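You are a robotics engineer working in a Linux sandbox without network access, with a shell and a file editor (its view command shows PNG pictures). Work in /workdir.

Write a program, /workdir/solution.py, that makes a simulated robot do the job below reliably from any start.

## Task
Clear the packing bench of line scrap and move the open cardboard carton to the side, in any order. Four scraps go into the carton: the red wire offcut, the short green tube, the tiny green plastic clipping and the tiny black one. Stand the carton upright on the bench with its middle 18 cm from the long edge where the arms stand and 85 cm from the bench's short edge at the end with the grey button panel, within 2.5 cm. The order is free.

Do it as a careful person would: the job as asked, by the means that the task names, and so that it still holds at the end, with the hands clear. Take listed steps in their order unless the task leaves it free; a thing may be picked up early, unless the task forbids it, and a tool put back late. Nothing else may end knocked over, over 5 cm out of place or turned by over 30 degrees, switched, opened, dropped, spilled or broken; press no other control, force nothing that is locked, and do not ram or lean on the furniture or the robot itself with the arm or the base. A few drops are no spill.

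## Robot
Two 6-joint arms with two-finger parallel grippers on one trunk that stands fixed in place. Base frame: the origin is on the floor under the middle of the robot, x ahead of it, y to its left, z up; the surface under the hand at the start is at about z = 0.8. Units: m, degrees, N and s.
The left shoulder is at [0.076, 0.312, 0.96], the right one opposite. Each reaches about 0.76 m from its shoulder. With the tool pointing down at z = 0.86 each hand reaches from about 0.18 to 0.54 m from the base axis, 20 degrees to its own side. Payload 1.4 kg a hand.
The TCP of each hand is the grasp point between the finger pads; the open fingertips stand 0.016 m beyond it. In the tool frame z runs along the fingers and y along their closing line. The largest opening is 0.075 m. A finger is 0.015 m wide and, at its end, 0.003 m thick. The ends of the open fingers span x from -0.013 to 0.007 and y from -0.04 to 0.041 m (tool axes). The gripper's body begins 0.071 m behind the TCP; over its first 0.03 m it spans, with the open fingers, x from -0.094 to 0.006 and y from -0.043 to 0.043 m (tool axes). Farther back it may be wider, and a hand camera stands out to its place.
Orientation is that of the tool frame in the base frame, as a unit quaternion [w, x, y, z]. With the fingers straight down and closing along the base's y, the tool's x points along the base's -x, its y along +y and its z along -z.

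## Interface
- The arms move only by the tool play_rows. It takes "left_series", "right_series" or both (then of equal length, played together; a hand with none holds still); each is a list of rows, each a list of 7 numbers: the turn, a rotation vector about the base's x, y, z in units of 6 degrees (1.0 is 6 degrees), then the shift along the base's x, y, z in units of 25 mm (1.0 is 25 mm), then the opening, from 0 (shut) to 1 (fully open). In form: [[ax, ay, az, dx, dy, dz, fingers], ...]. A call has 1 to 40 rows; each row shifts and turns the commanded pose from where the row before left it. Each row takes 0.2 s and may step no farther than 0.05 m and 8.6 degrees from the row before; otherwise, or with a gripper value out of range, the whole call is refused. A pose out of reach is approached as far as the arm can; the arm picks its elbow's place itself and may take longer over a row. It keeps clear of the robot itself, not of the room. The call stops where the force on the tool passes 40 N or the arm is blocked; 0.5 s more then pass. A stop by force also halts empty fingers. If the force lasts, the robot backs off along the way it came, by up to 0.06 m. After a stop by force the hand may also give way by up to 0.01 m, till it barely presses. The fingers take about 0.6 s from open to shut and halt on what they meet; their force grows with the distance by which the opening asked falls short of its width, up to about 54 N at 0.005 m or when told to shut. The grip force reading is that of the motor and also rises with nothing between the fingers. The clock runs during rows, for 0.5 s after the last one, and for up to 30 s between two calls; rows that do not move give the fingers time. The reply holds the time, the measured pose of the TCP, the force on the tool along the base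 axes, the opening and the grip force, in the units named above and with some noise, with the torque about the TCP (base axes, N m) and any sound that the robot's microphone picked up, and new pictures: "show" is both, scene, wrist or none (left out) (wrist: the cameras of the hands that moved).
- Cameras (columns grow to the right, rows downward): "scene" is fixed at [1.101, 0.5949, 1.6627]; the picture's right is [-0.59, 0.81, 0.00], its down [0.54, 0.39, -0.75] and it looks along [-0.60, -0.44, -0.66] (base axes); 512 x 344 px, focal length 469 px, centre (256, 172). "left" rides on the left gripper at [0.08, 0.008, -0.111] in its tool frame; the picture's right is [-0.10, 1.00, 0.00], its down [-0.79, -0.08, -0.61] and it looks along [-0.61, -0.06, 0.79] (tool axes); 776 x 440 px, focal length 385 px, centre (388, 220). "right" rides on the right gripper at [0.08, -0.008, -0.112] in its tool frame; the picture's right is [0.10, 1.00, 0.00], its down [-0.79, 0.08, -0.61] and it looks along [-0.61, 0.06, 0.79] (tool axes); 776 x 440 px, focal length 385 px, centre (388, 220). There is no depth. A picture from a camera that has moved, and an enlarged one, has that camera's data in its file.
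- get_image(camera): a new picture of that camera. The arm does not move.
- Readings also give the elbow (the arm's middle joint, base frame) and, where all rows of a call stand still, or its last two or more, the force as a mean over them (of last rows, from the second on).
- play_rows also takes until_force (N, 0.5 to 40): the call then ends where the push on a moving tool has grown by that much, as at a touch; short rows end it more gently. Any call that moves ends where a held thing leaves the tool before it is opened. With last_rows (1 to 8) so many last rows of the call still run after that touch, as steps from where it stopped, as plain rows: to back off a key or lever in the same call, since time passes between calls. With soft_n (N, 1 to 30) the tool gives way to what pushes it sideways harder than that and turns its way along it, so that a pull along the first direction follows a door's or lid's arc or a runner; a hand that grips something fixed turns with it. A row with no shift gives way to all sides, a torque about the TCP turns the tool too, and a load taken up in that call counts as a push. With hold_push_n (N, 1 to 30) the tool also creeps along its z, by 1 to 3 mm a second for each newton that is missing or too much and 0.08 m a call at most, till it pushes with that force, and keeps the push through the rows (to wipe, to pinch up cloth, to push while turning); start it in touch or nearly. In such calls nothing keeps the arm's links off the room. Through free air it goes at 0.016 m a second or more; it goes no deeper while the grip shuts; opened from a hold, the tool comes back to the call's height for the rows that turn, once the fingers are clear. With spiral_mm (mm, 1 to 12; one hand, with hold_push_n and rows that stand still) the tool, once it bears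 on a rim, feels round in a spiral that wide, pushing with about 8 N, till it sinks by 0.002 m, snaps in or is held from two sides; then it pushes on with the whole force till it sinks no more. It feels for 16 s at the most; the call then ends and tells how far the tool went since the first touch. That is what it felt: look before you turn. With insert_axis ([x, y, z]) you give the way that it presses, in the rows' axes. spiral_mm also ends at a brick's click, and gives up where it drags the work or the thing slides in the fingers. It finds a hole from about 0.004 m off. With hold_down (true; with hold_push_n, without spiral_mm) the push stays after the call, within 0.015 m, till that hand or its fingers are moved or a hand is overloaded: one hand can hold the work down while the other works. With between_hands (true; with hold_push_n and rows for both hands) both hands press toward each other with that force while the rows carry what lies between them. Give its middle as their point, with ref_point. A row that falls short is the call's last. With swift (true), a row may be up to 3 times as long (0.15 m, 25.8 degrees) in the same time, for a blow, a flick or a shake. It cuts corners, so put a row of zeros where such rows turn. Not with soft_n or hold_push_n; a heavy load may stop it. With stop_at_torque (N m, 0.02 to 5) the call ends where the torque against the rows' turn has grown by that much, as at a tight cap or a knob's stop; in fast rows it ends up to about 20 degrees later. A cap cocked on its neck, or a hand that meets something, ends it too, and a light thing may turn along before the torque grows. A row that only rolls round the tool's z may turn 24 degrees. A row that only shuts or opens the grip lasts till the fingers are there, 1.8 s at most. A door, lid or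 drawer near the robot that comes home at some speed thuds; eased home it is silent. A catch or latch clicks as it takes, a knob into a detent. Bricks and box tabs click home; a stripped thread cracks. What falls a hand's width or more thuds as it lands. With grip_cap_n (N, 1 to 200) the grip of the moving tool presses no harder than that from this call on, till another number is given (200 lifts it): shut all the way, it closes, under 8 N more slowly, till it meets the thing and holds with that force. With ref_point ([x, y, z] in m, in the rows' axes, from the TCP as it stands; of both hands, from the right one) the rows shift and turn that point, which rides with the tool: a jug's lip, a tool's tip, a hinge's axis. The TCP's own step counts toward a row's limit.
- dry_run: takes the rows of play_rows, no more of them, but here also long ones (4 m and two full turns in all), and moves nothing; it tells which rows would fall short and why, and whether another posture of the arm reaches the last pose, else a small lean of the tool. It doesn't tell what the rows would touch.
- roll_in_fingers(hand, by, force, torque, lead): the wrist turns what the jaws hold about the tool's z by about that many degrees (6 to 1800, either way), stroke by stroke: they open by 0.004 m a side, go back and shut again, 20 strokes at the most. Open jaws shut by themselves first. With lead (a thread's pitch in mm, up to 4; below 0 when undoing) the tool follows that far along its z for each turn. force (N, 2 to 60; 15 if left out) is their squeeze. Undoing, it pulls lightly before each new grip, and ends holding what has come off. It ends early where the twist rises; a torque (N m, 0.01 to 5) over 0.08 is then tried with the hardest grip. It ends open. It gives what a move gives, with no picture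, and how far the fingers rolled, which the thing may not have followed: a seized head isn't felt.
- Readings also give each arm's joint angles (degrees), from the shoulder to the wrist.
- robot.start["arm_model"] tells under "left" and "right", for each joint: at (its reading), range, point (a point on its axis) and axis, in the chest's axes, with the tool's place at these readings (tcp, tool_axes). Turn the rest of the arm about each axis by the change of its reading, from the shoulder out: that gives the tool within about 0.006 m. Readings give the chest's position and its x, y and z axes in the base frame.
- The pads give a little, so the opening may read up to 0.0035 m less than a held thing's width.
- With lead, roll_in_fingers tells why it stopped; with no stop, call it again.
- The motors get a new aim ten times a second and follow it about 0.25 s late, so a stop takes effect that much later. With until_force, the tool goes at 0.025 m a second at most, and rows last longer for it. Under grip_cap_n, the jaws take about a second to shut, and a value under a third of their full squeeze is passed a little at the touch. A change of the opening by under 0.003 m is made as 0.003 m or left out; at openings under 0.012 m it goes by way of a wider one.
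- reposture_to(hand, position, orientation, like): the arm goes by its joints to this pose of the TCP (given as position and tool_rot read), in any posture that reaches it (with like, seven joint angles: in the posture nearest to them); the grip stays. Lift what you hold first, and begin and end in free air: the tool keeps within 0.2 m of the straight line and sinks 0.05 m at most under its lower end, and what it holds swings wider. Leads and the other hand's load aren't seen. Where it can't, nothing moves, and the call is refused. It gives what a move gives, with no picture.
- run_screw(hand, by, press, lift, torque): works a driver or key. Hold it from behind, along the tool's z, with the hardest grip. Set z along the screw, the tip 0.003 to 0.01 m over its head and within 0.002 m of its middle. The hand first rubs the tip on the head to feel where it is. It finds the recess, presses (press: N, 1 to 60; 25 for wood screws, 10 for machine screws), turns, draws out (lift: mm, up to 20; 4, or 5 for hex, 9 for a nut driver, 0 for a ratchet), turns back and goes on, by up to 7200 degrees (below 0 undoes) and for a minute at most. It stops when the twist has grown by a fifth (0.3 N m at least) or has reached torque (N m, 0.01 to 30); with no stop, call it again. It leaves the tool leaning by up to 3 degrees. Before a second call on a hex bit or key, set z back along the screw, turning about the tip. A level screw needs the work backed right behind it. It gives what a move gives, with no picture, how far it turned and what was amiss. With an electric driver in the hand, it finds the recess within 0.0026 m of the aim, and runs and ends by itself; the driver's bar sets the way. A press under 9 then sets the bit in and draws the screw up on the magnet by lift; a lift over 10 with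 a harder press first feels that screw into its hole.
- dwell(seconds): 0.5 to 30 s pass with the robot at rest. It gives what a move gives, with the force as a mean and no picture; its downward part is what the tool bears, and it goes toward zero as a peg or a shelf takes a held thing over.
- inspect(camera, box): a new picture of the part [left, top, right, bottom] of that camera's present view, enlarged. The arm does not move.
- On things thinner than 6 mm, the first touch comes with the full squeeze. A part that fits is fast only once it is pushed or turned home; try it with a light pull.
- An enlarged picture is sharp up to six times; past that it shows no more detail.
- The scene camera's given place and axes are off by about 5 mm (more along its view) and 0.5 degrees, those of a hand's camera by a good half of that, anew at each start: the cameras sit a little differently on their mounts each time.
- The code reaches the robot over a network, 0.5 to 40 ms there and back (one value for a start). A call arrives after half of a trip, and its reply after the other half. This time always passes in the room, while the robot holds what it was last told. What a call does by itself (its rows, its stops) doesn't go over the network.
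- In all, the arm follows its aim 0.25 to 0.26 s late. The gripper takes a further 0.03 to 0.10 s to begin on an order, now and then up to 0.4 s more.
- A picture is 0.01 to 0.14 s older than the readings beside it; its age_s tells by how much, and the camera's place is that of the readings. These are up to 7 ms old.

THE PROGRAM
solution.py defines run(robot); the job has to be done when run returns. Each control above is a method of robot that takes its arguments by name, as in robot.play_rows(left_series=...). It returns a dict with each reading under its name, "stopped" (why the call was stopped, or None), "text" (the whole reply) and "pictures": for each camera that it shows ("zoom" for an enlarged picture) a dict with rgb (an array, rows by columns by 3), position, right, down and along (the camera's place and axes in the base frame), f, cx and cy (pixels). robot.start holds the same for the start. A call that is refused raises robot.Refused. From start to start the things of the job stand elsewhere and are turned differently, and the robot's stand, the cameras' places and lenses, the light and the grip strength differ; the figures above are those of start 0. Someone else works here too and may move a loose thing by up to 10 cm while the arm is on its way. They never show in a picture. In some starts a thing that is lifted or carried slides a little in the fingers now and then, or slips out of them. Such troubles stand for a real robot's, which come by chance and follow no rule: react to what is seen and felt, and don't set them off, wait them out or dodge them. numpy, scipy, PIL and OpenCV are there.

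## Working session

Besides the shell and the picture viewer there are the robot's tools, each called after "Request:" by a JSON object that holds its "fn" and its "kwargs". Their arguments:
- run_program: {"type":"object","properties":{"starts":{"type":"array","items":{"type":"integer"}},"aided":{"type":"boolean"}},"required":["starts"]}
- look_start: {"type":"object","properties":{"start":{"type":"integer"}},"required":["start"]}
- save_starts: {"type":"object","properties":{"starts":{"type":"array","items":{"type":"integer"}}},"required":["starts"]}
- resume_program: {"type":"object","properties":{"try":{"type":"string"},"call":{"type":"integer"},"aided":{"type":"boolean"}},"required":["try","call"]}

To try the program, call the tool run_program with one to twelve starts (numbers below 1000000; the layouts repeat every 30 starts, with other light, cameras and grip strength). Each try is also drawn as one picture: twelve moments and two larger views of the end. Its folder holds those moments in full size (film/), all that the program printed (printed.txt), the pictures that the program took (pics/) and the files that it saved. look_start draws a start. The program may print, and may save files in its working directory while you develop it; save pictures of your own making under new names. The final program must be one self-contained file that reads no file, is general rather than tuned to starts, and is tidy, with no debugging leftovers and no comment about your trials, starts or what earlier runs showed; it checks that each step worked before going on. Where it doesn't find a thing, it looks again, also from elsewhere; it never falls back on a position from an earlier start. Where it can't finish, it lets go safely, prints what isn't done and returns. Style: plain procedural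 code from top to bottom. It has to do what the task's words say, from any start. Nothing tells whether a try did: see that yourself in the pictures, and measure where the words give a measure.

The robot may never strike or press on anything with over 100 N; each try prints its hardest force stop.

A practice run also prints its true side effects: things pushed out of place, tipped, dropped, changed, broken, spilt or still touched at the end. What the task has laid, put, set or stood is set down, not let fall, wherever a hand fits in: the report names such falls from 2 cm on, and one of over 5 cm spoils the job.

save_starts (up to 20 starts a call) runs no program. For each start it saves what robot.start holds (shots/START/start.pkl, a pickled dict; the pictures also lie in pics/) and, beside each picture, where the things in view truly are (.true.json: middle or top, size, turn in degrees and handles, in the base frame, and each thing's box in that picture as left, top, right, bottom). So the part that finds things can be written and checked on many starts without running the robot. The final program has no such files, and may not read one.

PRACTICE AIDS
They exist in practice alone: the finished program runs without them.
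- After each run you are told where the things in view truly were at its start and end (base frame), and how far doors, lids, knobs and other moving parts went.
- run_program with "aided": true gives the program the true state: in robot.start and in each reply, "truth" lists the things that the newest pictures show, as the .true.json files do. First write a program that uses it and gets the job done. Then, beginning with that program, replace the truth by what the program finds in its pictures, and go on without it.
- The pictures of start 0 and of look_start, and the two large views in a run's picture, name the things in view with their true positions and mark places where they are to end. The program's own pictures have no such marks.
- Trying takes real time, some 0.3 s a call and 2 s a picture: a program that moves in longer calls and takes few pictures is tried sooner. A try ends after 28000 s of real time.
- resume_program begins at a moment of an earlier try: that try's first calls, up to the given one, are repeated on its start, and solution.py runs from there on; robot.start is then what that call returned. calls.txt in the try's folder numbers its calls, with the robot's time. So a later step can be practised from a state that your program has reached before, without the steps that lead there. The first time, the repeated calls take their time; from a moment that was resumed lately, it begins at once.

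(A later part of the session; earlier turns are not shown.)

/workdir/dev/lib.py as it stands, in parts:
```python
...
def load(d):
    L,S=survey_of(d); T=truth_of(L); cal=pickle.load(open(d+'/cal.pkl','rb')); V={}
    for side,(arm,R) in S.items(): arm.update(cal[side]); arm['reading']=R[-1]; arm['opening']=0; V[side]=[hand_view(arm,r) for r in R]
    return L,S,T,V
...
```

```bash
cd /workdir && cat src/j_act.py dev/harness.py dev/tr.py dev/lib.py dev/sheet.py
```

```text
# ---------------------------------------------------------------- handling

def come_above(robot, arms, arm, world, way):
    """Go to the top of a way down. True where the hand got there and the carton still stands as planned."""
    make_ready(robot, arms, arm)
    return not move(robot, arm, way[-1:], show="wrist") and not carton_has_moved(robot, arms, arm, world)


def slide_carton(robot, arms, world, plan, target):
    """Pinch the carton's wall, slide the carton along the bench, let go and measure where it stands."""
    arm = plan["arm"]
    arm["opening"] = FULL_OPENING
    if come_above(robot, arms, arm, world, plan["way"]):
        if not move(robot, arm, plan["way"][-2::-1], speed=0.01):
            if set_fingers(robot, arm, 0.0, grip_cap_n=CARTON_GRIP) > 0.002:
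                if not move(robot, arm, plan["slide"][1:], speed=0.012):
                    world["carton"] = target
            set_fingers(robot, arm, FULL_OPENING)
    return measure_carton(robot, arms, arm, world)


def bring_carton(robot, arms, world, target, within):
    """Move the carton till it is measured within that distance of a target pose."""
    for _ in range(6):
        carton = world["carton"]
        if np.linalg.norm(carton[:2] - target[:2]) < within:
            return True
        for share in (1, 0.75, 0.5, 0.25):
            stop = carton + share * (target - carton)
            plans = [plan for plan in (plan_slide(arm, carton, stop) for arm in arms) if plan]
            if plans:
                break
        else:
            return False
        if not slide_carton(robot, arms, world, min(plans, key=lambda plan: plan["cost"]), stop):
            return False
    return np.linalg.norm(world["carton"][:2] - target[:2]) < within


def touch_down(robot, arm, position, axes):
    """Lower the hand onto the surface expected at a pose. True where it has come to rest about there."""
    if move(robot, arm, [inverse(arm, position + [0, 0, 0.008], axes)], speed=0.008):
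        return False
    stalls = 0
    for _ in range(16):
        before = true_pose(arm)[0] - position
        correction = -0.6 * before[:2] * (before[2] > 0.002 and stalls < 2)
        if send(robot, arm, [np.r_[0, 0, 0, np.clip(correction, -0.005, 0.005), -0.003]]):
            return False
        height = true_pose(arm)[0][2] - position[2]
        stalls = stalls + 1 if before[2] - height < 0.0008 else 0
        if height < -0.008 or stalls >= (1 if height < 0.001 else 2 if height < 0.004 else 5):
            break
    return height < 0.015


def is_holding(arm):
    return arm["opening"] == 0 and finger_width(arm) > 0.002


def pick_up(robot, arms, arm, world, scrap, grasp):
    """Grip a scrap and lift it to the travel height. True where it is held there."""
    arm["opening"] = PINCH_OPENING
    if not come_above(robot, arms, arm, world, grasp["way"]):
        return False
    if move(robot, arm, grasp["way"][-2:0:-1], speed=0.025, show="wrist"):
        return False
    seen = sight_close(hand_view(arm, arm["reading"]), scrap)
    if not seen or np.linalg.norm(seen["at"] - scrap["at"]) > 0.015 or abs(wrap(seen["heading"] - scrap["heading"], 180)) > 25:
        return False
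    if not touch_down(robot, arm, grasp["position"] + np.r_[seen["at"] - scrap["at"], 0], grasp["axes"]):
        return False
    set_fingers(robot, arm, 0.0, grip_cap_n=SCRAP_GRIP)
    if not is_holding(arm):
        set_fingers(robot, arm, PINCH_OPENING)
        return False
    return not move(robot, arm, grasp["way"][1:], speed=0.025) and is_holding(arm)


def set_down(robot, arm, plan):
    """From the top of a way down, set the held scrap down. True where it has been let go at the bottom."""
    if move(robot, arm, plan["way"][-2:0:-1], speed=0.02) or not touch_down(robot, arm, plan["position"], plan["axes"]):
        return False
    set_fingers(robot, arm, PINCH_OPENING)
    return True


def put_in_carton(robot, arms, arm, world, scrap, grasp):
    """Set the held scrap down on the carton's floor and see it lie there; else put it back on the bench."""
    name = scrap["name"]
    held = held_ends(scrap, grasp["axes"])
    for _ in range(4):
        drop = plan_drop(arm, held, world["carton"], world["packed"].values())
        if not drop:
            break
        if come_above(robot, arms, arm, world, drop["way"]) and set_down(robot, arm, drop):
            ends = drop["position"] + held @ drop["axes"].T
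            laid = {"name": name, "at": ends.mean(axis=0)[:2], "heading": heading(ends[0] - ends[1])}
            world["last_seen"][name] = laid["at"]
            if not move(robot, arm, drop["way"][1:2], speed=0.01, show="wrist"):
                if sight_close(hand_view(arm, arm["reading"]), laid):
                    world["packed"][name] = in_carton_frame(laid["at"], world["carton"])
            move(robot, arm, drop["way"][2:], speed=0.025)
            return
        if not is_holding(arm):
            world["last_seen"][name] = true_pose(arm)[0][:2]
            return
    make_ready(robot, arms, arm)
    if not move(robot, arm, grasp["way"][-1:]):
        set_down(robot, arm, grasp)
    set_fingers(robot, arm, PINCH_OPENING)


def pack_scrap(robot, arms, world, name):
    """One try at moving a scrap from the bench into the carton."""
    scrap = world["scraps"][name]
    world["last_seen"][name] = scrap["at"]
    arm = nearest_arm(arms, scrap["at"])
    place = choose_place(arm, world, [one for one in world["scraps"].values() if nearest_arm(arms, one["at"]) is arm])
    bring_carton(robot, arms, world, place, 0.02)
    grasp = plan_grasp(arm, scrap, world["carton"])
    if grasp and (pick_up(robot, arms, arm, world, scrap, grasp) or is_holding(arm)):
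        put_in_carton(robot, arms, arm, world, scrap, grasp)
    del world["scraps"][name]


def run(robot):
    arms = [make_arm(robot.start, side) for side in OUTWARD]
    for arm in arms:
        lift_clear(robot, arm)
    world = map_bench(robot, arms)
    if world is None:
        print("Nothing is done: the carton or the bench's corner wasn't found.")
        return

    for name in SCRAPS:
        for _ in range(5):
            if name not in world["scraps"] and name not in world["packed"]:
                search_scrap(robot, arms, world, name)
            if name not in world["scraps"]:
                break
            pack_scrap(robot, arms, world, name)

    bring_carton(robot, arms, world, world["goal"], 0.008)
    for arm in arms:
        park(robot, arm)

    miss = np.linalg.norm(world["carton"][:2] - world["goal"][:2])
    missing = [name for name in SCRAPS if name not in world["packed"]]
    if missing:
        print("Not done: not seen in the carton:", ", ".join(missing))
    if miss > TOLERANCE:
        print(f"Not done: the carton stands {miss:.3f} m from its place.")
    if not missing and miss <= TOLERANCE:
        print(f"Done: the four scraps lie in the carton, which stands {miss:.3f} m from its place.")


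# ---- development harness
import pickle as _pickle, time as _time, sys as _sys
_LOG=[]; _NOTES=[]
class _Proxy:
    def __init__(self,robot):
        self._r=robot; self.start=robot.start; self.Refused=robot.Refused; _LOG.append(('start',robot.start))
    def __getattr__(self,name):
        def f(**kw):
            r=getattr(self._r,name)(**kw)
            fr=_sys._getframe(1); names=[]
            while fr and fr.f_code.co_name!='run': names.append(fr.f_code.co_name); fr=fr.f_back
            r2=dict(r); r2['kw']=kw; r2.pop('text',None)
            _LOG.append(('/'.join(n for n in names[::-1] if n not in('send','<listcomp>'))[-60:],r2))
            if r.get('stopped'): print(len(_LOG)-1,'[stopped]',_LOG[-1][0][-40:],r['stopped'][:110])
            return r
        return f
def _spy(name):
    g=globals(); f=g[name]
    def w(*a,**k):
        r=f(*a,**k); c=_sys._getframe(1).f_code.co_name
        if c not in('cost',):
            import copy
            _NOTES.append((len(_LOG)-1,name,c,copy.deepcopy({x:y for x,y in r.items() if x!='arm'} if isinstance(r,dict) else r),{x:a[0][x] for x in('side','offsets','sag','mount')} if name=='calibrate' else None))
        return r
    w.__name__=name; g[name]=w
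for _n in('calibrate','find_goal','fit_carton','agree_on','sight_close','plan_grasp','plan_drop','choose_place','carton_has_moved'): _spy(_n)
_run=run
def run(robot):
    try: _run(_Proxy(robot))
    finally:
        _pickle.dump(_LOG,open('log.pkl','wb')); _pickle.dump(_NOTES,open('notes.pkl','wb'))
exec(open('/workdir/dev/lib.py').read())
d=sys.argv[1]; a,b=map(int,sys.argv[2].split(':')) if len(sys.argv)>2 else (0,9999)
L=pickle.load(open(d+'/log.pkl','rb')); N=pickle.load(open(d+'/notes.pkl','rb'))
arms={s:make_arm(L[0][1],s) for s in OUTWARD}
def short(r):
    if isinstance(r,dict): return {k:(np.round(v,3).tolist() if not isinstance(v,str) else v) for k,v in r.items() if k in('name','at','heading','position','cost')}
    if isinstance(r,tuple): return [np.round(x,3).tolist() for x in r]
    return r
for i,(t,r) in enumerate(L):
    kw=r.get('kw',{}); side=next((s for s in OUTWARD if s+'_series' in kw),None)
    if side and a<=i<b and 'survey' not in t:
        p,A=true_pose(arms[side],r); rows=np.array(kw[side+'_series'])
        print(i,t[-34:].ljust(34),side[0],len(rows),(p*1e3).round(1),'dz %.1f'%(rows[:,5].sum()*25),'F',r[side+'_contact_force'],'w %.1f'%(r[side+'_gripper_width']*1e3),r[side+'_finger_force'],'STOP' if r['stopped'] else '',r.get('sound',''))
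    for j,n,c,res,extra in N:
        if j==i:
            if extra: arms[extra['side']].update(extra)
            if a<=i<b: print('      >',n,short(res))
import glob,pickle,sys,json
exec(''.join(open(f).read() for f in sorted(glob.glob('/workdir/src/*.py'))))
np.set_printoptions(linewidth=200,suppress=True,precision=3)
sys.path.insert(0,'/workdir/dev')
from sheet import sheet
def truth_of(L):
    T={}
    for t,r in L:
        for x in r.get('truth',[]):
            n=x['name']; c=x.get('centre')
            if n.startswith('red'): T['red wire']=x
            elif n.startswith('green'): T['green tube']=x
            elif n.startswith('plastic'): T['green clipping' if c[1]>-.1 else 'black clipping']=x
            elif n.startswith('open'): T['carton']=x
            elif n=='pen': T['off']=np.array(c[:2])-[.63,.5]
    return T
def survey_of(d):
    L=pickle.load(open(d+'/log.pkl','rb')); out={}
    for side in('left','right'):
        arm=make_arm(L[0][1],side); R=[r for t,r in L[1:] if side in r.get('pictures',{}) and 'scene' not in r['pictures']][:13]
        out[side]=(arm,R)
    return L,out

def load(d):
    L,S=survey_of(d); T=truth_of(L); cal=pickle.load(open(d+'/cal.pkl','rb')); V={}
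    for side,(arm,R) in S.items(): arm.update(cal[side]); arm['reading']=R[-1]; arm['opening']=0; V[side]=[hand_view(arm,r) for r in R]
    return L,S,T,V
def draw_carton(v,pose):
    im=v['rgb'].copy(); im[v['blind']]//=2
    for o,z in OUTLINE:
        c=np.array([[1,1],[1,-1],[-1,-1],[-1,1],[1,1]])*(CARTON_HALF+o); c=c@turn('z',pose[2])[:2,:2].T+pose[:2]
        for a,b in zip(c,c[1:]):
            px,dp=project(v,np.c_[np.linspace(a,b,40),np.full(40,z)])
            for p in px[dp>.02]:
                if abs(p).max()<2000: cv2.circle(im,tuple(np.round(p).astype(int).tolist()),1,(0,255,255),-1)
    return im
import sys,pickle,cv2,numpy as np
def sheet(ims,out,cols=3,w=520):
    T=[]
    for tag,im in ims:
        im=cv2.resize(im[:,:,::-1],(w,int(w*im.shape[0]/im.shape[1])),interpolation=cv2.INTER_AREA).copy()
        cv2.putText(im,str(tag),(4,16),0,.55,(0,255,255),2); T.append(im)
    H=max(t.shape[0] for t in T)
    T=[np.pad(t,((0,H-t.shape[0]),(0,0),(0,0))) for t in T]
    while len(T)%cols: T.append(np.zeros_like(T[0]))
    cv2.imwrite(out,np.vstack([np.hstack(T[i:i+cols]) for i in range(0,len(T),cols)]))
if __name__=='__main__':
    L=pickle.load(open(sys.argv[1]+'/log.pkl','rb'))
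    cams=sys.argv[2].split(',')
    ims=[(f'{i} {t}',p['rgb']) for i,(t,r) in enumerate(L) for c,p in r.get('pictures',{}).items() if c in cams]
    if len(sys.argv)>3: a,b=map(int,sys.argv[3].split(':')); ims=ims[a:b]
    sheet(ims,'view/s.png',*(map(int,sys.argv[4:6])))
```

```bash
cd /workdir && python3 dev/tr.py runs/010_start2 28:200 | sed 's/  */ /g' | cut -c1-190
```

```text
 > calibrate 765
 > find_goal [[0.599, -0.149], -0.4]
 > fit_carton [0.549 0.039 0. ]
 > fit_carton [0.555 0.032 0. ]
 > agree_on {'name': 'red wire', 'at': [0.583, 0.512], 'heading': -89.332}
 > agree_on {'name': 'green clipping', 'at': [0.583, 0.375], 'heading': 72.359}
 > agree_on {'name': 'green tube', 'at': [0.619, -0.505], 'heading': 63.646}
 > agree_on {'name': 'black clipping', 'at': [0.562, -0.542], 'heading': -78.721}
 > choose_place [0.549 0.039 0. ]
 > plan_grasp {'position': [0.582, 0.507, 0.819], 'cost': 0.728}
31 pack_scrap/pick_up/come_above/move l 13 [ 554. 497.6 1060.7] dz 1.0 F [-5.1, -1.4, -2.4] w 41.4 0.1 
 > fit_carton [0.549 0.039 0. ]
 > carton_has_moved False
33 pack_scrap/pick_up/move l 13 [574.1 505.6 849. ] dz -200.8 F [8.4, 2.1, 0.2] w 41.4 0.0 
 > sight_close {'at': [0.588, 0.513], 'heading': 92.345}
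34 pack_scrap/pick_up/touch_down/move l 7 [585.1 508.8 826.8] dz -32.2 F [-7.0, -2.0, 0.0] w 41.4 0.0 
35 pack_scrap/pick_up/touch_down l 1 [587. 509. 825.1] dz -3.0 F [-5.1, -1.7, 0.5] w 41.4 0.1 
36 pack_scrap/pick_up/touch_down l 1 [585.3 507.8 815.5] dz -3.0 F [5.6, 2.6, 0.4] w 41.4 0.1 
37 pack_scrap/pick_up/touch_down l 1 [585.2 507.9 815.2] dz -3.0 F [6.2, 2.7, 2.4] w 41.4 0.2 
38 pack_scrap/pick_up/set_fingers l 4 [585.2 507.6 817.4] dz 0.0 F [0.5, 0.4, 1.3] w 6.2 40.5 
39 pack_scrap/pick_up/move l 15 [574.6 504. 914.4] dz 242.0 F [7.0, 2.8, 1.8] w 0.0 0.0 STOP 
40 ictures/make_ready/lift_clear/move l 11 [ 555. 495.9 1048.8] dz 142.4 F [12.0, 4.5, 6.2] w 0.0 0.1 
41 h_scrap/look_at/take_pictures/move l 8 [ 506.4 418.5 1053.2] dz -1.1 F [7.0, 2.9, 3.2] w 0.0 0.0 
42 h_scrap/look_at/take_pictures/move l 11 [ 437.3 434.8 1055.2] dz 0.0 F [8.6, 4.2, 6.0] w 0.0 0.1 
43 h_scrap/look_at/take_pictures/move l 11 [ 421.6 468.7 1054.6] dz 0.3 F [6.0, 3.3, 3.3] w 0.0 0.2 
44 h_scrap/look_at/take_pictures/move l 12 [ 474.8 494.6 1059.3] dz 0.4 F [-4.7, -0.8, -3.5] w 0.0 0.1 
 > agree_on {'name': 'red wire', 'at': [0.692, 0.518], 'heading': -34.774}
 > choose_place [0.549 0.039 0. ]
 > plan_grasp {'position': [0.684, 0.516, 0.82], 'cost': 5.279}
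45 pack_scrap/pick_up/come_above/move l 13 [ 659.8 508.4 1059.3] dz 0.0 F [-5.1, -1.1, -1.9] w 41.9 0.0 
 > fit_carton [0.549 0.039 0. ]
 > carton_has_moved False
47 pack_scrap/pick_up/move l 13 [676.6 514.2 857.4] dz -199.4 F [4.2, 1.3, 1.2] w 41.9 0.0 
 > sight_close {'at': [0.688, 0.514], 'heading': 147.566}
48 pack_scrap/pick_up/touch_down/move l 8 [678.4 514.7 829.6] dz -31.9 F [-4.9, -2.7, 1.7] w 41.9 0.1 
49 pack_scrap/pick_up/touch_down l 1 [679. 514. 823.7] dz -3.0 F [-8.3, -3.0, 0.1] w 41.9 0.0 
50 pack_scrap/pick_up/touch_down l 1 [680.3 514.3 824.4] dz -3.0 F [0.1, 1.2, 1.6] w 41.9 0.1 
51 pack_scrap/pick_up/touch_down l 1 [678.5 512.6 816.2] dz -3.0 F [4.4, 2.0, 0.6] w 41.9 0.0 
52 pack_scrap/pick_up/touch_down l 1 [679.1 512. 815.2] dz -3.0 F [2.7, 1.9, 1.0] w 41.9 0.1 
53 pack_scrap/pick_up/touch_down l 1 [680.7 511.7 815.3] dz -3.0 F [0.3, 1.3, 0.6] w 41.9 0.0 
54 pack_scrap/pick_up/set_fingers l 4 [682.8 512.2 813.3] dz 0.0 F [4.4, 2.6, 1.3] w 6.4 36.3 
55 pack_scrap/pick_up/move l 15 [ 663. 508.3 1046.1] dz 246.3 F [-2.0, -0.8, -1.7] w 6.4 37.3 
 > plan_drop {'position': [0.549, 0.014, 0.824], 'cost': 1.201}
56 crap/put_in_carton/come_above/move l 17 [ 576.1 74.8 1047. ] dz -0.6 F [-5.1, 2.3, -3.0] w 0.0 0.1 STOP 
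57 h_scrap/look_at/take_pictures/move l 20 [ 462.1 70.1 1052.7] dz 9.0 F [2.1, 0.5, -0.3] w 0.0 0.0 
58 h_scrap/look_at/take_pictures/move l 11 [ 423.6 129.2 1056.6] dz 0.0 F [1.2, -1.6, 0.4] w 0.0 0.1 
59 h_scrap/look_at/take_pictures/move l 11 [ 438. 164.3 1054.8] dz 0.3 F [2.9, -1.3, 0.8] w 0.0 0.0 
60 h_scrap/look_at/take_pictures/move l 12 [ 491.9 145.8 1060.2] dz 0.4 F [-3.3, 2.6, -1.7] w 0.0 0.1 
 > agree_on None
61 h_scrap/look_at/take_pictures/move l 26 [ 439.2 39.1 1055.7] dz -0.8 F [0.9, 0.6, 0.8] w 0.0 0.1 
62 h_scrap/look_at/take_pictures/move l 11 [ 408.8 99. 1054.5] dz 0.0 F [3.2, -0.9, 0.8] w 0.0 0.1 
63 h_scrap/look_at/take_pictures/move l 11 [ 424.6 130.8 1055.4] dz 0.3 F [1.7, 0.1, 0.9] w 0.0 0.0 
64 h_scrap/look_at/take_pictures/move l 12 [ 476.9 108.6 1061.1] dz 0.4 F [-1.2, 1.6, -0.1] w 0.0 0.0 
 > agree_on None
 > calibrate 433
 > calibrate 662
 > agree_on None
 > choose_place [0.549 0.039 0. ]
 > plan_grasp {'position': [0.582, 0.372, 0.817], 'cost': 0.099}
91 pack_scrap/pick_up/come_above/move l 13 [ 551.1 369.3 1060.9] dz 1.1 F [-10.5, -1.0, -7.2] w 41.9 0.2 
 > fit_carton [0.549 0.039 0. ]
 > carton_has_moved False
93 pack_scrap/pick_up/move l 13 [578. 373.3 847.7] dz -202.5 F [8.2, 1.5, 0.2] w 41.9 0.0 
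 > sight_close {'at': [0.587, 0.374], 'heading': 73.559}
94 pack_scrap/pick_up/touch_down/move l 7 [588.1 373.2 827.5] dz -32.5 F [-4.7, 0.0, 0.0] w 41.9 0.1 
95 pack_scrap/pick_up/touch_down l 1 [585.4 371. 816.6] dz -3.0 F [2.2, 0.9, -0.4] w 41.9 0.0 
96 pack_scrap/pick_up/touch_down l 1 [585.1 371.1 814.1] dz -3.0 F [6.9, 0.2, 0.9] w 41.9 0.0 
97 pack_scrap/pick_up/touch_down l 1 [585.1 371.2 813.7] dz -3.0 F [4.8, 1.1, 2.4] w 41.9 0.1 
98 pack_scrap/pick_up/set_fingers l 4 [588.1 370.9 817.9] dz 0.0 F [1.9, 0.8, 1.5] w 8.7 34.4 
99 pack_scrap/pick_up/move l 15 [ 554.9 367.9 1049. ] dz 244.0 F [4.0, 0.5, 1.7] w 8.7 33.9 
 > plan_drop {'position': [0.579, 0.039, 0.822], 'cost': 0.768}
100 crap/put_in_carton/come_above/move l 12 [ 556.4 51.3 1054.6] dz 0.3 F [3.4, -2.0, 2.3] w 8.7 34.7 
 > fit_carton [0.548 0.04 0. ]
 > carton_has_moved False
102 _scrap/put_in_carton/set_down/move l 16 [574.9 42. 915.8] dz -197.9 F [0.8, -0.9, 0.0] w 8.7 34.3 
103 in_carton/set_down/touch_down/move l 16 [575.5 42.2 921. ] dz -31.6 F [-4.3, 0.8, 0.2] w 8.7 34.4 
104 /put_in_carton/set_down/touch_down l 1 [577.1 40.4 916.8] dz -3.0 F [-2.3, 0.9, 1.6] w 8.7 34.4 
105 /put_in_carton/set_down/touch_down l 1 [577.6 40.1 914. ] dz -3.0 F [-1.6, 1.2, 1.3] w 8.7 34.1 
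106 /put_in_carton/set_down/touch_down l 1 [579.1 39.7 910.9] dz -3.0 F [-2.0, 1.0, 2.9] w 8.7 33.8 
107 /put_in_carton/set_down/touch_down l 1 [578.7 39.2 908.6] dz -3.0 F [-0.9, 0.6, 1.3] w 8.7 34.5 
108 /put_in_carton/set_down/touch_down l 1 [578.5 38.6 908.2] dz -3.0 F [-0.7, -0.3, 1.0] w 8.7 34.3 
109 /put_in_carton/set_down/touch_down l 1 [575.8 39.8 890. ] dz -3.0 F [3.3, -0.7, 0.0] w 8.7 34.5 
110 /put_in_carton/set_down/touch_down l 1 [578.4 39.7 886.1] dz -3.0 F [6.3, -3.8, -1.7] w 8.7 34.2 
111 /put_in_carton/set_down/touch_down l 1 [578.2 39.4 882.4] dz -3.0 F [6.7, -4.4, -0.9] w 8.7 34.3 
112 /put_in_carton/set_down/touch_down l 1 [578.5 38.3 880.7] dz -3.0 F [4.3, -1.6, -0.7] w 8.7 34.2 
113 /put_in_carton/set_down/touch_down l 1 [579.4 39. 877.6] dz -3.0 F [9.2, -5.2, 0.9] w 8.7 34.3 
114 /put_in_carton/set_down/touch_down l 1 [577.4 38.1 873.7] dz -3.0 F [12.3, -6.3, 0.3] w 8.7 34.7 
115 /put_in_carton/set_down/touch_down l 1 [578.9 39.5 872.6] dz -3.0 F [1.9, -2.2, 0.0] w 8.7 34.4 
116 /put_in_carton/set_down/touch_down l 1 [579.8 38.5 871. ] dz -3.0 F [9.8, -5.0, 0.1] w 8.7 34.3 
117 /put_in_carton/set_down/touch_down l 1 [579.2 39.4 865.5] dz -3.0 F [6.7, -4.2, 1.1] w 8.7 33.8 
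118 /put_in_carton/set_down/touch_down l 1 [579.5 39. 862.9] dz -3.0 F [9.7, -4.9, 0.8] w 8.7 34.3 
119 /put_in_carton/set_down/touch_down l 1 [578.1 39.6 858.1] dz -3.0 F [7.0, -3.5, 0.1] w 8.7 34.0 
 > plan_drop {'position': [0.579, 0.039, 0.822], 'cost': 0.768}
120 e_above/make_ready/lift_clear/move l 16 [569. 46.1 991.1] dz 277.5 F [-4.7, 2.0, -0.5] w 8.7 34.3 
121 crap/put_in_carton/come_above/move l 5 [570. 45. 978.8] dz 0.0 F [-1.8, 1.4, 0.1] w 8.7 34.4 
 > fit_carton [ 0.548 0.039 -0.333]
 > carton_has_moved False
123 _scrap/put_in_carton/set_down/move l 18 [570.3 44.5 969. ] dz -197.9 F [0.4, 0.0, 1.0] w 8.7 34.5 
124 in_carton/set_down/touch_down/move l 23 [568.5 45.6 974.3] dz -31.6 F [-1.2, 1.3, -0.4] w 8.7 34.7 
125 /put_in_carton/set_down/touch_down l 1 [568.5 45.6 975.1] dz -3.0 F [-1.1, -0.1, -1.4] w 8.7 34.4 
126 /put_in_carton/set_down/touch_down l 1 [569. 44.8 977.2] dz -3.0 F [-1.4, 0.7, -0.5] w 8.7 34.0 
127 /put_in_carton/set_down/touch_down l 1 [568.3 44.8 970.9] dz -3.0 F [2.8, -0.6, -1.6] w 8.7 35.0 
128 /put_in_carton/set_down/touch_down l 1 [569.8 43.9 970. ] dz -3.0 F [-0.5, 0.3, -0.8] w 8.7 34.7 
129 /put_in_carton/set_down/touch_down l 1 [569.8 43.9 970.1] dz -3.0 F [-1.1, -0.1, -0.7] w 8.7 34.4 
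130 /put_in_carton/set_down/touch_down l 1 [572.3 42.1 976.4] dz -3.0 F [-2.2, 1.4, 0.7] w 8.7 34.0 
131 /put_in_carton/set_down/touch_down l 1 [572. 42.1 971.2] dz -3.0 F [-0.1, 0.0, 0.7] w 8.7 34.3 
132 /put_in_carton/set_down/touch_down l 1 [575.8 40.6 970.2] dz -3.0 F [-1.7, 0.7, 1.4] w 8.7 34.8 
133 /put_in_carton/set_down/touch_down l 1 [576.8 39.7 965.6] dz -3.0 F [-0.9, -0.2, 1.3] w 8.7 34.3 
134 /put_in_carton/set_down/touch_down l 1 [577.7 39.8 963.5] dz -3.0 F [-0.7, 0.0, 0.5] w 8.7 34.2 
135 /put_in_carton/set_down/touch_down l 1 [578.4 38.8 960.8] dz -3.0 F [-0.9, -0.2, 1.6] w 8.7 34.7 
136 /put_in_carton/set_down/touch_down l 1 [578.7 39.1 956. ] dz -3.0 F [-1.1, 0.8, 1.0] w 8.7 34.7 
137 /put_in_carton/set_down/touch_down l 1 [579.1 39.3 956.1] dz -3.0 F [-0.7, 0.5, 0.7] w 8.7 34.4 
138 /put_in_carton/set_down/touch_down l 1 [579.1 38.9 935.5] dz -3.0 F [5.1, -3.4, -1.1] w 8.7 34.3 
139 /put_in_carton/set_down/touch_down l 1 [579.6 39.2 937. ] dz -3.0 F [6.1, -3.8, 1.0] w 8.7 34.5 
140 /put_in_carton/set_down/touch_down l 1 [578.7 39. 932.5] dz -3.0 F [6.8, -2.9, 1.5] w 8.7 34.0 
 > plan_drop {'position': [0.579, 0.039, 0.822], 'cost': 0.768}
141 e_above/make_ready/lift_clear/move l 13 [ 549.1 56.5 1081.8] dz 277.5 F [-2.3, 1.2, -1.8] w 8.7 34.1 
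142 crap/put_in_carton/come_above/move l 4 [ 541. 60.4 1076.2] dz -0.0 F [2.4, -1.1, 1.2] w 8.7 34.6 
 > fit_carton [ 0.549 0.04 -0.333]
 > carton_has_moved False
144 _scrap/put_in_carton/set_down/move l 18 [ 536.9 63.5 1081.8] dz -197.9 F [4.2, -3.3, 1.5] w 8.7 34.6 
145 in_carton/set_down/touch_down/move l 40 [ 533.6 65.3 1094.4] dz -31.6 F [-1.5, 0.8, -1.2] w 8.7 34.2 
146 in_carton/set_down/touch_down/move l 1 [ 533.6 65.3 1094.5] dz 0.0 F [-2.5, 0.2, 0.8] w 8.7 34.9 
147 /put_in_carton/set_down/touch_down l 1 [ 537.2 62.4 1090. ] dz -3.0 F [-1.5, 1.1, -0.1] w 8.7 34.2 
148 /put_in_carton/set_down/touch_down l 1 [ 537.2 62.4 1090.1] dz -3.0 F [-2.7, 0.4, -1.0] w 8.7 34.2 
149 /put_in_carton/set_down/touch_down l 1 [ 540. 59.2 1085.2] dz -3.0 F [-1.7, 0.8, 1.5] w 8.7 33.8 
150 /put_in_carton/set_down/touch_down l 1 [ 540. 59.3 1085.2] dz -3.0 F [-1.4, 0.7, 0.8] w 8.7 34.9 
151 /put_in_carton/set_down/touch_down l 1 [ 540.9 58.4 1084.1] dz -3.0 F [0.9, 0.2, 1.0] w 8.7 34.5 
152 /put_in_carton/set_down/touch_down l 1 [ 543.8 54.9 1079.6] dz -3.0 F [-0.5, 1.1, 1.4] w 8.7 35.0 
153 /put_in_carton/set_down/touch_down l 1 [ 543.6 54.6 1078.7] dz -3.0 F [-1.6, 0.9, 1.2] w 8.7 34.1 
154 /put_in_carton/set_down/touch_down l 1 [ 545. 53. 1074.6] dz -3.0 F [-1.5, 0.1, 0.5] w 8.7 34.1 
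155 /put_in_carton/set_down/touch_down l 1 [ 545.6 51.9 1073.5] dz -3.0 F [-1.3, 0.2, 0.5] w 8.7 34.4 
156 /put_in_carton/set_down/touch_down l 1 [ 547.5 49.4 1070.4] dz -3.0 F [-1.5, 2.3, 1.5] w 8.7 34.6 
157 /put_in_carton/set_down/touch_down l 1 [ 548.4 47.9 1069.6] dz -3.0 F [-0.4, 1.3, 1.3] w 8.7 34.7 
158 /put_in_carton/set_down/touch_down l 1 [ 549.9 46.9 1067.1] dz -3.0 F [0.0, 1.7, 0.9] w 8.7 34.8 
159 /put_in_carton/set_down/touch_down l 1 [ 552.5 43. 1061.2] dz -3.0 F [-0.9, 0.7, 1.7] w 8.7 34.8 
160 /put_in_carton/set_down/touch_down l 1 [ 552.6 43. 1061.4] dz -3.0 F [-1.2, 0.2, 1.2] w 8.7 34.4 
161 /put_in_carton/set_down/touch_down l 1 [ 554.6 41.8 1058.5] dz -3.0 F [-1.8, 0.8, 0.8] w 8.7 34.5 
162 /put_in_carton/set_down/touch_down l 1 [ 558.3 40.2 1054.4] dz -3.0 F [-1.4, 0.3, 1.2] w 8.7 34.6 
 > plan_drop {'position': [0.579, 0.039, 0.822], 'cost': 0.768}
163 crap/put_in_carton/come_above/move l 10 [ 556.1 41.9 1058.5] dz 277.5 F [1.5, -0.8, -1.4] w 8.7 34.2 
 > fit_carton [ 0.549 0.04 -0.333]
 > carton_has_moved False
165 _scrap/put_in_carton/set_down/move l 17 [ 556. 41.5 1058.4] dz -197.9 F [1.8, -0.7, -1.4] w 8.7 33.8 
166 in_carton/set_down/touch_down/move l 37 [ 555.2 42.3 1063.5] dz -31.6 F [0.9, -0.4, -1.4] w 8.7 34.9 
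167 /put_in_carton/set_down/touch_down l 1 [ 556.7 42.5 1063.3] dz -3.0 F [2.6, -1.8, -2.3] w 8.7 34.1 
168 /put_in_carton/set_down/touch_down l 1 [ 556.9 42.3 1062.3] dz -3.0 F [1.1, -0.4, -1.4] w 8.7 34.4 
169 /put_in_carton/set_down/touch_down l 1 [ 559.9 40.2 1056.1] dz -3.0 F [4.8, -2.4, -0.3] w 8.7 34.6 
170 /put_in_carton/set_down/touch_down l 1 [ 559.9 40.3 1055.8] dz -3.0 F [2.5, -0.6, 1.0] w 8.7 34.3 
171 /put_in_carton/set_down/touch_down l 1 [ 562.8 40.1 1052.9] dz -3.0 F [3.3, -2.0, 0.1] w 8.7 34.4 
172 /put_in_carton/set_down/touch_down l 1 [ 566.8 39.3 1064.9] dz -3.0 F [-5.1, 1.4, 0.0] w 8.7 34.1 
173 /put_in_carton/set_down/touch_down l 1 [ 567. 39.3 1064.7] dz -3.0 F [-2.7, -0.3, 0.2] w 8.7 34.1 
174 /put_in_carton/set_down/touch_down l 1 [ 568.1 39.9 1053. ] dz -3.0 F [4.1, -2.7, -0.7] w 8.7 34.8 
175 /put_in_carton/set_down/touch_down l 1 [ 571.9 40.4 1056.7] dz -3.0 F [-1.6, 0.4, -0.3] w 8.7 33.6 
176 /put_in_carton/set_down/touch_down l 1 [ 575.9 39.1 1050.9] dz -3.0 F [-3.6, 1.2, -0.4] w 8.7 34.6 
177 /put_in_carton/set_down/touch_down l 1 [ 576. 39.3 1050.2] dz -3.0 F [-2.4, 0.2, 0.5] w 8.7 34.2 
178 /put_in_carton/set_down/touch_down l 1 [ 578. 38.5 1044.6] dz -3.0 F [-2.4, 0.0, 0.5] w 8.7 34.2 
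179 /put_in_carton/set_down/touch_down l 1 [ 579.7 37.6 1042.1] dz -3.0 F [-1.8, 0.7, 0.9] w 8.7 34.4 
180 /put_in_carton/set_down/touch_down l 1 [ 580.3 37.7 1023.6] dz -3.0 F [6.1, -2.6, -1.4] w 8.7 34.7 
181 /put_in_carton/set_down/touch_down l 1 [ 580.4 38.1 1025.2] dz -3.0 F [6.6, -3.8, 2.1] w 8.7 34.5 
182 /put_in_carton/set_down/touch_down l 1 [ 578.7 39.1 1021.5] dz -3.0 F [5.3, -3.4, 2.4] w 8.7 34.2 
183 _carton/make_ready/lift_clear/move l 14 [ 567.6 43.3 1095.4] dz 277.5 F [-1.9, 1.1, -0.7] w 8.7 34.0 
184 pack_scrap/put_in_carton/move l 13 [ 544.1 368.8 1088.6] dz -0.4 F [-4.6, -2.0, -3.8] w 8.7 34.6 
185 _scrap/put_in_carton/set_down/move l 19 [567.7 372.9 882.7] dz -202.5 F [7.3, 1.4, 1.6] w 8.7 34.4 
186 in_carton/set_down/touch_down/move l 11 [572.9 373.1 862.3] dz -32.5 F [-8.9, -0.8, -1.1] w 8.7 34.7 
187 /put_in_carton/set_down/touch_down l 1 [577.5 373.2 858.6] dz -3.0 F [-12.8, -0.8, -2.2] w 8.7 34.7 
188 /put_in_carton/set_down/touch_down l 1 [580.1 371.9 855.7] dz -3.0 F [-14.5, -0.9, -1.2] w 8.7 34.4 
189 /put_in_carton/set_down/touch_down l 1 [581.3 372.1 853.8] dz -3.0 F [4.4, 1.4, 1.0] w 8.7 34.2 
190 /put_in_carton/set_down/touch_down l 1 [582. 372.2 852. ] dz -3.0 F [-0.9, -0.4, 1.7] w 8.7 34.0 
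191 /put_in_carton/set_down/touch_down l 1 [583.2 372.5 849.8] dz -3.0 F [-1.2, 0.7, 1.4] w 8.7 34.6 
192 /put_in_carton/set_down/touch_down l 1 [581.4 372.3 842.3] dz -3.0 F [10.1, 1.3, 1.1] w 8.7 34.2 
193 /put_in_carton/set_down/touch_down l 1 [581.6 371.5 840.2] dz -3.0 F [1.9, 1.0, 1.3] w 8.7 34.7 
194 /put_in_carton/set_down/touch_down l 1 [582.9 371.8 840.4] dz -3.0 F [-0.1, -0.2, 1.3] w 8.7 34.4 
195 /put_in_carton/set_down/touch_down l 1 [581.9 371.8 835.2] dz -3.0 F [6.9, 0.4, 1.8] w 8.7 34.2 
196 /put_in_carton/set_down/touch_down l 1 [581.8 371.6 831.8] dz -3.0 F [2.6, 0.6, 0.6] w 8.7 34.0 
197 /put_in_carton/set_down/touch_down l 1 [581.5 371.7 828.1] dz -3.0 F [1.7, 0.6, 1.7] w 8.7 34.4 
198 /put_in_carton/set_down/touch_down l 1 [583. 371.9 827.6] dz -3.0 F [-7.6, 0.2, 2.0] w 8.7 34.0 
199 /put_in_carton/set_down/touch_down l 1 [581.7 371.7 822.7] dz -3.0 F [7.9, 1.4, 0.7] w 8.7 34.8 
```

```bash
cd /workdir && cat > dev/t20.py <<'E'
exec(open('/workdir/dev/lib.py').read())
d=sys.argv[1]; a,b=map(int,sys.argv[2].split(':'))
L=pickle.load(open(d+'/log.pkl','rb'))
for i in range(a,b):
    t,r=L[i]
    if 'left_position' in r:
        print(i,t[-22:],r['clock'],r['left_position'],r['left_joint angles'],'| R',r['right_position'],r['right_joint angles'])
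print(L[102][1].keys())
E
python3 dev/t20.py runs/010_start2 97:126; ls runs/010_start2; sed -n 100,106p runs/010_start2/calls.txt | cut -c1-600
```

```text
97 rap/pick_up/touch_down 279.1 [0.5864, 0.3718, 0.8168] [-7.6, 71.9, 0.0, 27.2, 74.4, 104.1, 64.5] | R [0.2071, -0.4319, 1.0639] [-41.0, -28.9, 0.0, 108.1, 72.4, 90.3, -3.0]
98 ap/pick_up/set_fingers 281.6 [0.5893, 0.3715, 0.8211] [-7.5, 72.4, 0.0, 25.2, 75.2, 104.1, 65.0] | R [0.2074, -0.4318, 1.0637] [-41.0, -28.9, 0.0, 108.1, 72.4, 90.3, -3.0]
99 ack_scrap/pick_up/move 285.2 [0.5545, 0.3683, 1.0516] [-7.6, 37.1, 0.0, 41.2, 75.4, 104.2, 64.9] | R [0.2074, -0.4317, 1.0637] [-41.0, -28.9, 0.0, 108.1, 72.4, 90.3, -3.0]
100 carton/come_above/move 288.2 [0.5571, 0.0518, 1.0584] [27.4, 44.0, 0.0, 31.9, 73.5, 107.7, 96.0] | R [0.2074, -0.4317, 1.0636] [-41.0, -28.9, 0.0, 108.1, 72.4, 90.3, -3.0]
102 n_carton/set_down/move 290.9 [0.5766, 0.042, 0.92] [27.3, 65.5, 0.0, 19.1, 77.7, 107.4, 96.0] | R [0.2073, -0.4316, 1.0636] [-41.0, -28.9, 0.0, 108.1, 72.4, 90.3, -3.0]
103 t_down/touch_down/move 291.6 [0.5771, 0.0422, 0.9252] [27.3, 65.9, 0.0, 17.1, 78.9, 107.4, 96.0] | R [0.2073, -0.4316, 1.0635] [-41.0, -28.9, 0.0, 108.1, 72.4, 90.3, -3.0]
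104 on/set_down/touch_down 292.4 [0.5787, 0.0404, 0.921] [27.4, 67.2, 0.0, 15.6, 79.1, 107.4, 96.0] | R [0.2073, -0.4316, 1.0635] [-41.0, -28.9, 0.0, 108.1, 72.4, 90.3, -3.0]
105 on/set_down/touch_down 293.1 [0.5793, 0.0401, 0.9182] [27.4, 67.6, 0.0, 15.3, 79.0, 107.4, 96.0] | R [0.2073, -0.4316, 1.0635] [-41.0, -28.9, 0.0, 108.1, 72.4, 90.3, -3.0]
106 on/set_down/touch_down 293.9 [0.5808, 0.0397, 0.9152] [27.3, 68.2, 0.0, 14.8, 78.8, 107.4, 96.0] | R [0.2073, -0.4315, 1.0635] [-40.9, -28.9, 0.0, 108.1, 72.4, 90.3, -3.0]
107 on/set_down/touch_down 294.6 [0.5804, 0.0392, 0.9129] [27.4, 68.5, 0.0, 14.8, 78.8, 107.4, 96.0] | R [0.2073, -0.4315, 1.0635] [-41.0, -28.9, 0.0, 108.1, 72.4, 90.3, -3.0]
108 on/set_down/touch_down 295.4 [0.5802, 0.0386, 0.9125] [27.5, 68.7, 0.0, 14.4, 79.0, 107.4, 96.0] | R [0.2073, -0.4315, 1.0635] [-40.9, -28.9, 0.0, 108.1, 72.4, 90.3, -3.0]
109 on/set_down/touch_down 296.1 [0.5777, 0.0397, 0.8942] [27.5, 69.3, 0.0, 17.0, 77.8, 107.4, 96.0] | R [0.2073, -0.4315, 1.0635] [-40.9, -28.9, 0.0, 108.1, 72.4, 90.3, -3.0]
110 on/set_down/touch_down 297.0 [0.5804, 0.0395, 0.8905] [27.4, 68.6, 0.0, 19.3, 75.8, 107.4, 96.0] | R [0.2073, -0.4315, 1.0635] [-40.9, -28.9, 0.0, 108.1, 72.4, 90.3, -3.0]
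111 on/set_down/touch_down 297.7 [0.5803, 0.0392, 0.8868] [27.4, 67.2, 0.0, 23.1, 73.5, 107.4, 96.0] | R [0.2073, -0.4315, 1.0634] [-40.9, -28.9, 0.0, 108.1, 72.4, 90.3, -3.0]
112 on/set_down/touch_down 298.5 [0.5806, 0.0381, 0.8851] [27.5, 67.2, 0.0, 23.5, 73.0, 107.4, 96.1] | R [0.2073, -0.4315, 1.0634] [-40.9, -28.9, 0.0, 108.1, 72.4, 90.3, -3.0]
113 on/set_down/touch_down 299.2 [0.5815, 0.0387, 0.8821] [27.4, 66.3, 0.0, 25.9, 71.3, 107.4, 96.0] | R [0.2073, -0.4315, 1.0634] [-40.9, -28.9, 0.0, 108.2, 72.4, 90.3, -3.0]
114 on/set_down/touch_down 299.9 [0.5796, 0.0378, 0.8782] [27.6, 65.0, 0.0, 29.3, 69.3, 107.5, 96.1] | R [0.2073, -0.4315, 1.0634] [-40.9, -28.9, 0.0, 108.2, 72.4, 90.3, -3.0]
115 on/set_down/touch_down 300.7 [0.5811, 0.0392, 0.8771] [27.4, 65.1, 0.0, 29.4, 69.0, 107.4, 96.0] | R [0.2073, -0.4315, 1.0634] [-40.9, -28.9, 0.0, 108.2, 72.4, 90.3, -3.0]
116 on/set_down/touch_down 301.4 [0.5821, 0.0382, 0.8756] [27.4, 65.0, 0.0, 30.1, 68.1, 107.5, 96.1] | R [0.2073, -0.4314, 1.0634] [-40.9, -28.9, 0.0, 108.2, 72.4, 90.3, -3.0]
117 on/set_down/touch_down 302.2 [0.5815, 0.039, 0.87] [27.4, 64.9, 0.0, 31.4, 67.3, 107.4, 96.0] | R [0.2073, -0.4314, 1.0634] [-40.9, -28.9, 0.0, 108.2, 72.4, 90.3, -3.0]
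118 on/set_down/touch_down 302.9 [0.5819, 0.0386, 0.8675] [27.4, 64.7, 0.0, 32.5, 66.3, 107.5, 96.1] | R [0.2073, -0.4314, 1.0634] [-40.9, -28.9, 0.0, 108.2, 72.4, 90.3, -3.0]
119 on/set_down/touch_down 303.7 [0.5805, 0.0392, 0.8626] [27.4, 64.2, 0.0, 34.5, 65.1, 107.4, 96.1] | R [0.2072, -0.4314, 1.0634] [-40.9, -28.9, 0.0, 108.2, 72.4, 90.3, -3.0]
120 _ready/lift_clear/move 305.1 [0.57, 0.0464, 0.995] [27.2, 58.0, 0.0, 17.8, 80.5, 107.4, 96.0] | R [0.2072, -0.4314, 1.0633] [-40.9, -28.9, 0.0, 108.2, 72.4, 90.3, -3.0]
121 carton/come_above/move 305.8 [0.5711, 0.0453, 0.9827] [27.3, 60.3, 0.0, 15.9, 81.4, 107.4, 96.0] | R [0.2072, -0.4314, 1.0633] [-40.9, -28.9, 0.0, 108.2, 72.4, 90.3, -3.0]
123 n_carton/set_down/move 306.8 [0.5715, 0.0447, 0.9729] [27.3, 61.3, 0.0, 15.9, 81.3, 107.2, 96.0] | R [0.2072, -0.4314, 1.0633] [-40.9, -28.9, 0.0, 108.2, 72.4, 90.3, -3.0]
124 t_down/touch_down/move 307.5 [0.5696, 0.0459, 0.9781] [27.3, 60.8, 0.0, 15.5, 82.0, 107.2, 96.0] | R [0.2072, -0.4314, 1.0633] [-40.9, -28.9, 0.0, 108.2, 72.4, 90.3, -3.0]
125 on/set_down/touch_down 308.2 [0.5696, 0.0459, 0.9789] [27.3, 60.8, 0.0, 15.5, 82.1, 107.2, 96.0] | R [0.2072, -0.4314, 1.0633] [-40.9, -28.9, 0.0, 108.2, 72.4, 90.3, -3.0]
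dict_keys(['stopped', 'clock', 'left_position', 'left_tool_rot', 'left_contact_force', 'left_moment', 'left_gripper_width', 'left_finger_force', 'left_joint angles', 'left_elbow', 'left hand out of reach, approached as far as the arm can', 'right_position', 'right_tool_rot', 'right_contact_force', 'right_moment', 'right_gripper_width', 'right_finger_force', 'right_joint angles', 'right_elbow', "left joints allow a turn about the tool's z of", 'chest position', 'chest axes', 'truth', 'pictures', 'kw'])
calls.txt
film
film.png
log.pkl
notes.pkl
pics
printed.txt
solution.py
100 288.2 s play_rows
101 288.2 s get_image
102 290.9 s play_rows
103 291.6 s play_rows
104 292.4 s play_rows
105 293.1 s play_rows
106 293.9 s play_rows
```

```bash
cd /workdir && cat > dev/t21.py <<'E'
import glob,pickle,collections
seen=collections.defaultdict(list)
for d in sorted(glob.glob('runs/0[01][089]_*')):
    try: L=pickle.load(open(d+'/log.pkl','rb'))
    except Exception as e: continue
    for i,(t,r) in enumerate(L[1:],1):
        for k,v in r.items():
            if k in('stopped','clock','pictures','kw','truth','chest position','chest axes') or k.startswith(('left_','right_')): continue
            seen[k].append((d[5:],i,t[-25:],v))
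for k,v in seen.items():
    print(k,len(v)); 
    for x in v[:40 if 'reach' in k else 3]: print('    ',str(x)[:250])
E
python3 dev/t21.py
```

```text
left joints allow a turn about the tool's z of 997
     ('008_start7', 1, 'lift_clear/move', [120.0, -120.0])
     ('008_start7', 4, 'survey/take_pictures/move', [130.0, -130.0])
     ('008_start7', 5, 'survey/take_pictures/move', [80.0, -160.0])
right joints allow a turn about the tool's z of 878
     ('008_start7', 2, 'lift_clear/move', [120.0, -120.0])
     ('008_start7', 3, 'ures/make_ready/park/move', [130.0, -130.0])
     ('008_start7', 17, 'survey/take_pictures/move', [130.0, -130.0])
taken 164
     ('008_start7', 30, 'map_bench/look_from_above', '')
     ('008_start7', 32, 'has_moved/look_from_above', '')
     ('008_start7', 42, 'has_moved/look_from_above', '')
stopped in row 11 (right hand) 1
     ('008_start7', 128, 't_in_carton/set_down/move', 'the held thing left the tool; the commanded pose is now the measured one')
heard 3
     ('010_start2', 39, 'pack_scrap/pick_up/move', 'thud')
     ('010_start2', 56, 'in_carton/come_above/move', 'thud')
     ('010_start27', 125, 'in_carton/come_above/move', 'thud')
stopped in row 6 (left hand) 1
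     ('010_start2', 39, 'pack_scrap/pick_up/move', 'the held thing left the tool; the commanded pose is now the measured one')
stopped in row 13 (left hand) 1
     ('010_start2', 56, 'in_carton/come_above/move', 'the held thing left the tool; the commanded pose is now the measured one')
left hand out of reach, approached as far as the arm can 72
     ('010_start2', 102, 't_in_carton/set_down/move', "row 10 (row 10: the arm can't take that pose from this posture; short by 0.013 m and 1.0 degrees)")
     ('010_start2', 103, '/set_down/touch_down/move', "row 1 (row 1: the arm can't take that pose from this posture; short by 0.02 m and 0.0 degrees)")
     ('010_start2', 120, 'ake_ready/lift_clear/move', "row 4 (row 4: the arm can't take that pose from this posture; short by 0.007 m and 0.0 degrees)")
     ('010_start2', 121, 'in_carton/come_above/move', "row 1 (row 1: the arm can't take that pose from this posture; short by 0.021 m and 2.0 degrees)")
     ('010_start2', 123, 't_in_carton/set_down/move', "row 1 (row 1: the arm can't take that pose from this posture; short by 0.02 m and 2.0 degrees)")
     ('010_start2', 124, '/set_down/touch_down/move', "row 1 (row 1: the arm can't take that pose from this posture; short by 0.011 m and 0.0 degrees)")
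     ('010_start2', 125, 'arton/set_down/touch_down', "row 1 (row 1: the arm can't take that pose from this posture; short by 0.006 m and 0.0 degrees)")
     ('010_start2', 126, 'arton/set_down/touch_down', "row 1 (row 1: the arm can't take that pose from this posture; short by 0.005 m and 0.0 degrees)")
     ('010_start2', 129, 'arton/set_down/touch_down', "row 1 (row 1: the arm can't take that pose from this posture; short by 0.009 m and 0.0 degrees)")
     ('010_start2', 130, 'arton/set_down/touch_down', "row 1 (row 1: the arm can't take that pose from this posture; short by 0.005 m and 0.0 degrees)")
     ('010_start2', 141, 'ake_ready/lift_clear/move', 'row 4 (row 4: joint 4 at its end (1 is at the shoulder); short by 0.034 m and 2.0 degrees)')
     ('010_start2', 144, 't_in_carton/set_down/move', 'row 1 (row 1: joint 4 at its end (1 is at the shoulder); short by 0.005 m and 1.0 degrees)')
     ('010_start2', 145, '/set_down/touch_down/move', 'row 1 (row 1: joint 4 at its end (1 is at the shoulder); short by 0.037 m and 2.0 degrees)')
     ('010_start2', 148, 'arton/set_down/touch_down', 'row 1 (row 1: joint 4 at its end (1 is at the shoulder); short by 0.009 m and 0.0 degrees)')
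     ('010_start2', 150, 'arton/set_down/touch_down', 'row 1 (row 1: joint 4 at its end (1 is at the shoulder); short by 0.008 m and 0.0 degrees)')
     ('010_start2', 151, 'arton/set_down/touch_down', 'row 1 (row 1: joint 4 at its end (1 is at the shoulder); short by 0.006 m and 0.0 degrees)')
     ('010_start2', 153, 'arton/set_down/touch_down', 'row 1 (row 1: joint 4 at its end (1 is at the shoulder); short by 0.009 m and 0.0 degrees)')
     ('010_start2', 154, 'arton/set_down/touch_down', 'row 1 (row 1: joint 4 at its end (1 is at the shoulder); short by 0.006 m and 0.0 degrees)')
     ('010_start2', 155, 'arton/set_down/touch_down', 'row 1 (row 1: joint 4 at its end (1 is at the shoulder); short by 0.006 m and 0.0 degrees)')
     ('010_start2', 156, 'arton/set_down/touch_down', "row 1 (row 1: the arm can't take that pose from this posture; short by 0.005 m and 0.0 degrees)")
     ('010_start2', 157, 'arton/set_down/touch_down', "row 1 (row 1: the arm can't take that pose from this posture; short by 0.006 m and 0.0 degrees)")
     ('010_start2', 158, 'arton/set_down/touch_down', "row 1 (row 1: the arm can't take that pose from this posture; short by 0.004 m and 0.0 degrees)")
     ('010_start2', 160, 'arton/set_down/touch_down', "row 1 (row 1: the arm can't take that pose from this posture; short by 0.007 m and 0.0 degrees)")
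     ('010_start2', 161, 'arton/set_down/touch_down', "row 1 (row 1: the arm can't take that pose from this posture; short by 0.004 m and 0.0 degrees)")
     ('010_start2', 163, 'in_carton/come_above/move', "row 1 (row 1: the arm can't take that pose from this posture; short by 0.022 m and 1.0 degrees)")
     ('010_start2', 165, 't_in_carton/set_down/move', "row 1 (row 1: the arm can't take that pose from this posture; short by 0.011 m and 1.0 degrees)")
     ('010_start2', 166, '/set_down/touch_down/move', "row 1 (row 1: the arm can't take that pose from this posture; short by 0.034 m and 2.0 degrees)")
     ('010_start2', 168, 'arton/set_down/touch_down', "row 1 (row 1: the arm can't take that pose from this posture; short by 0.006 m and 0.0 degrees)")
     ('010_start2', 170, 'arton/set_down/touch_down', "row 1 (row 1: the arm can't take that pose from this posture; short by 0.007 m and 0.0 degrees)")
     ('010_start2', 173, 'arton/set_down/touch_down', "row 1 (row 1: the arm can't take that pose from this posture; short by 0.006 m and 0.0 degrees)")
     ('010_start2', 183, 'ake_ready/lift_clear/move', "row 2 (row 2: the arm can't take that pose from this posture; short by 0.021 m and 1.0 degrees)")
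     ('010_start2', 208, 'ook_at/take_pictures/move', 'row 1 (row 1: joint 4 at its end (1 is at the shoulder); short by 0.012 m and 2.0 degrees)')
     ('010_start2', 209, 'ook_at/take_pictures/move', 'row 10 (row 10: joint 4 at its end (1 is at the shoulder); short by 0.004 m and 4.0 degrees)')
     ('010_start2', 210, 'p/pick_up/come_above/move', 'row 9 (row 9: joint 6 at its end (1 is at the shoulder); short by 0.004 m and 4.0 degrees)')
     ('010_start2', 212, 'pack_scrap/pick_up/move', 'row 1 (row 1: joint 6 at its end (1 is at the shoulder); short by 0.028 m and 7.0 degrees)')
     ('010_start2', 213, 'p/pick_up/touch_down/move', 'row 1 (row 1: joint 6 at its end (1 is at the shoulder); short by 0.045 m and 7.0 degrees)')
     ('010_start2', 232, 'ook_at/take_pictures/move', 'row 1 (row 1: joint 4 at its end (1 is at the shoulder); short by 0.047 m and 7.0 degrees)')
     ('010_start2', 233, 'ook_at/take_pictures/move', 'row 1 (row 1: joint 4 at its end (1 is at the shoulder); short by 0.032 m and 4.0 degrees)')
     ('010_start2', 234, 'ook_at/take_pictures/move', 'row 1 (row 1: joint 4 at its end (1 is at the shoulder); short by 0.008 m and 3.0 degrees)')
     ('010_start2', 235, 'ook_at/take_pictures/move', 'row 1 (row 1: joint 4, 6 at its end (1 is at the shoulder); short by 0.006 m and 5.0 degrees)')
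stopped in row 8 (right hand) 1
     ('010_start27', 125, 'in_carton/come_above/move', 'the held thing left the tool; the commanded pose is now the measured one')
```

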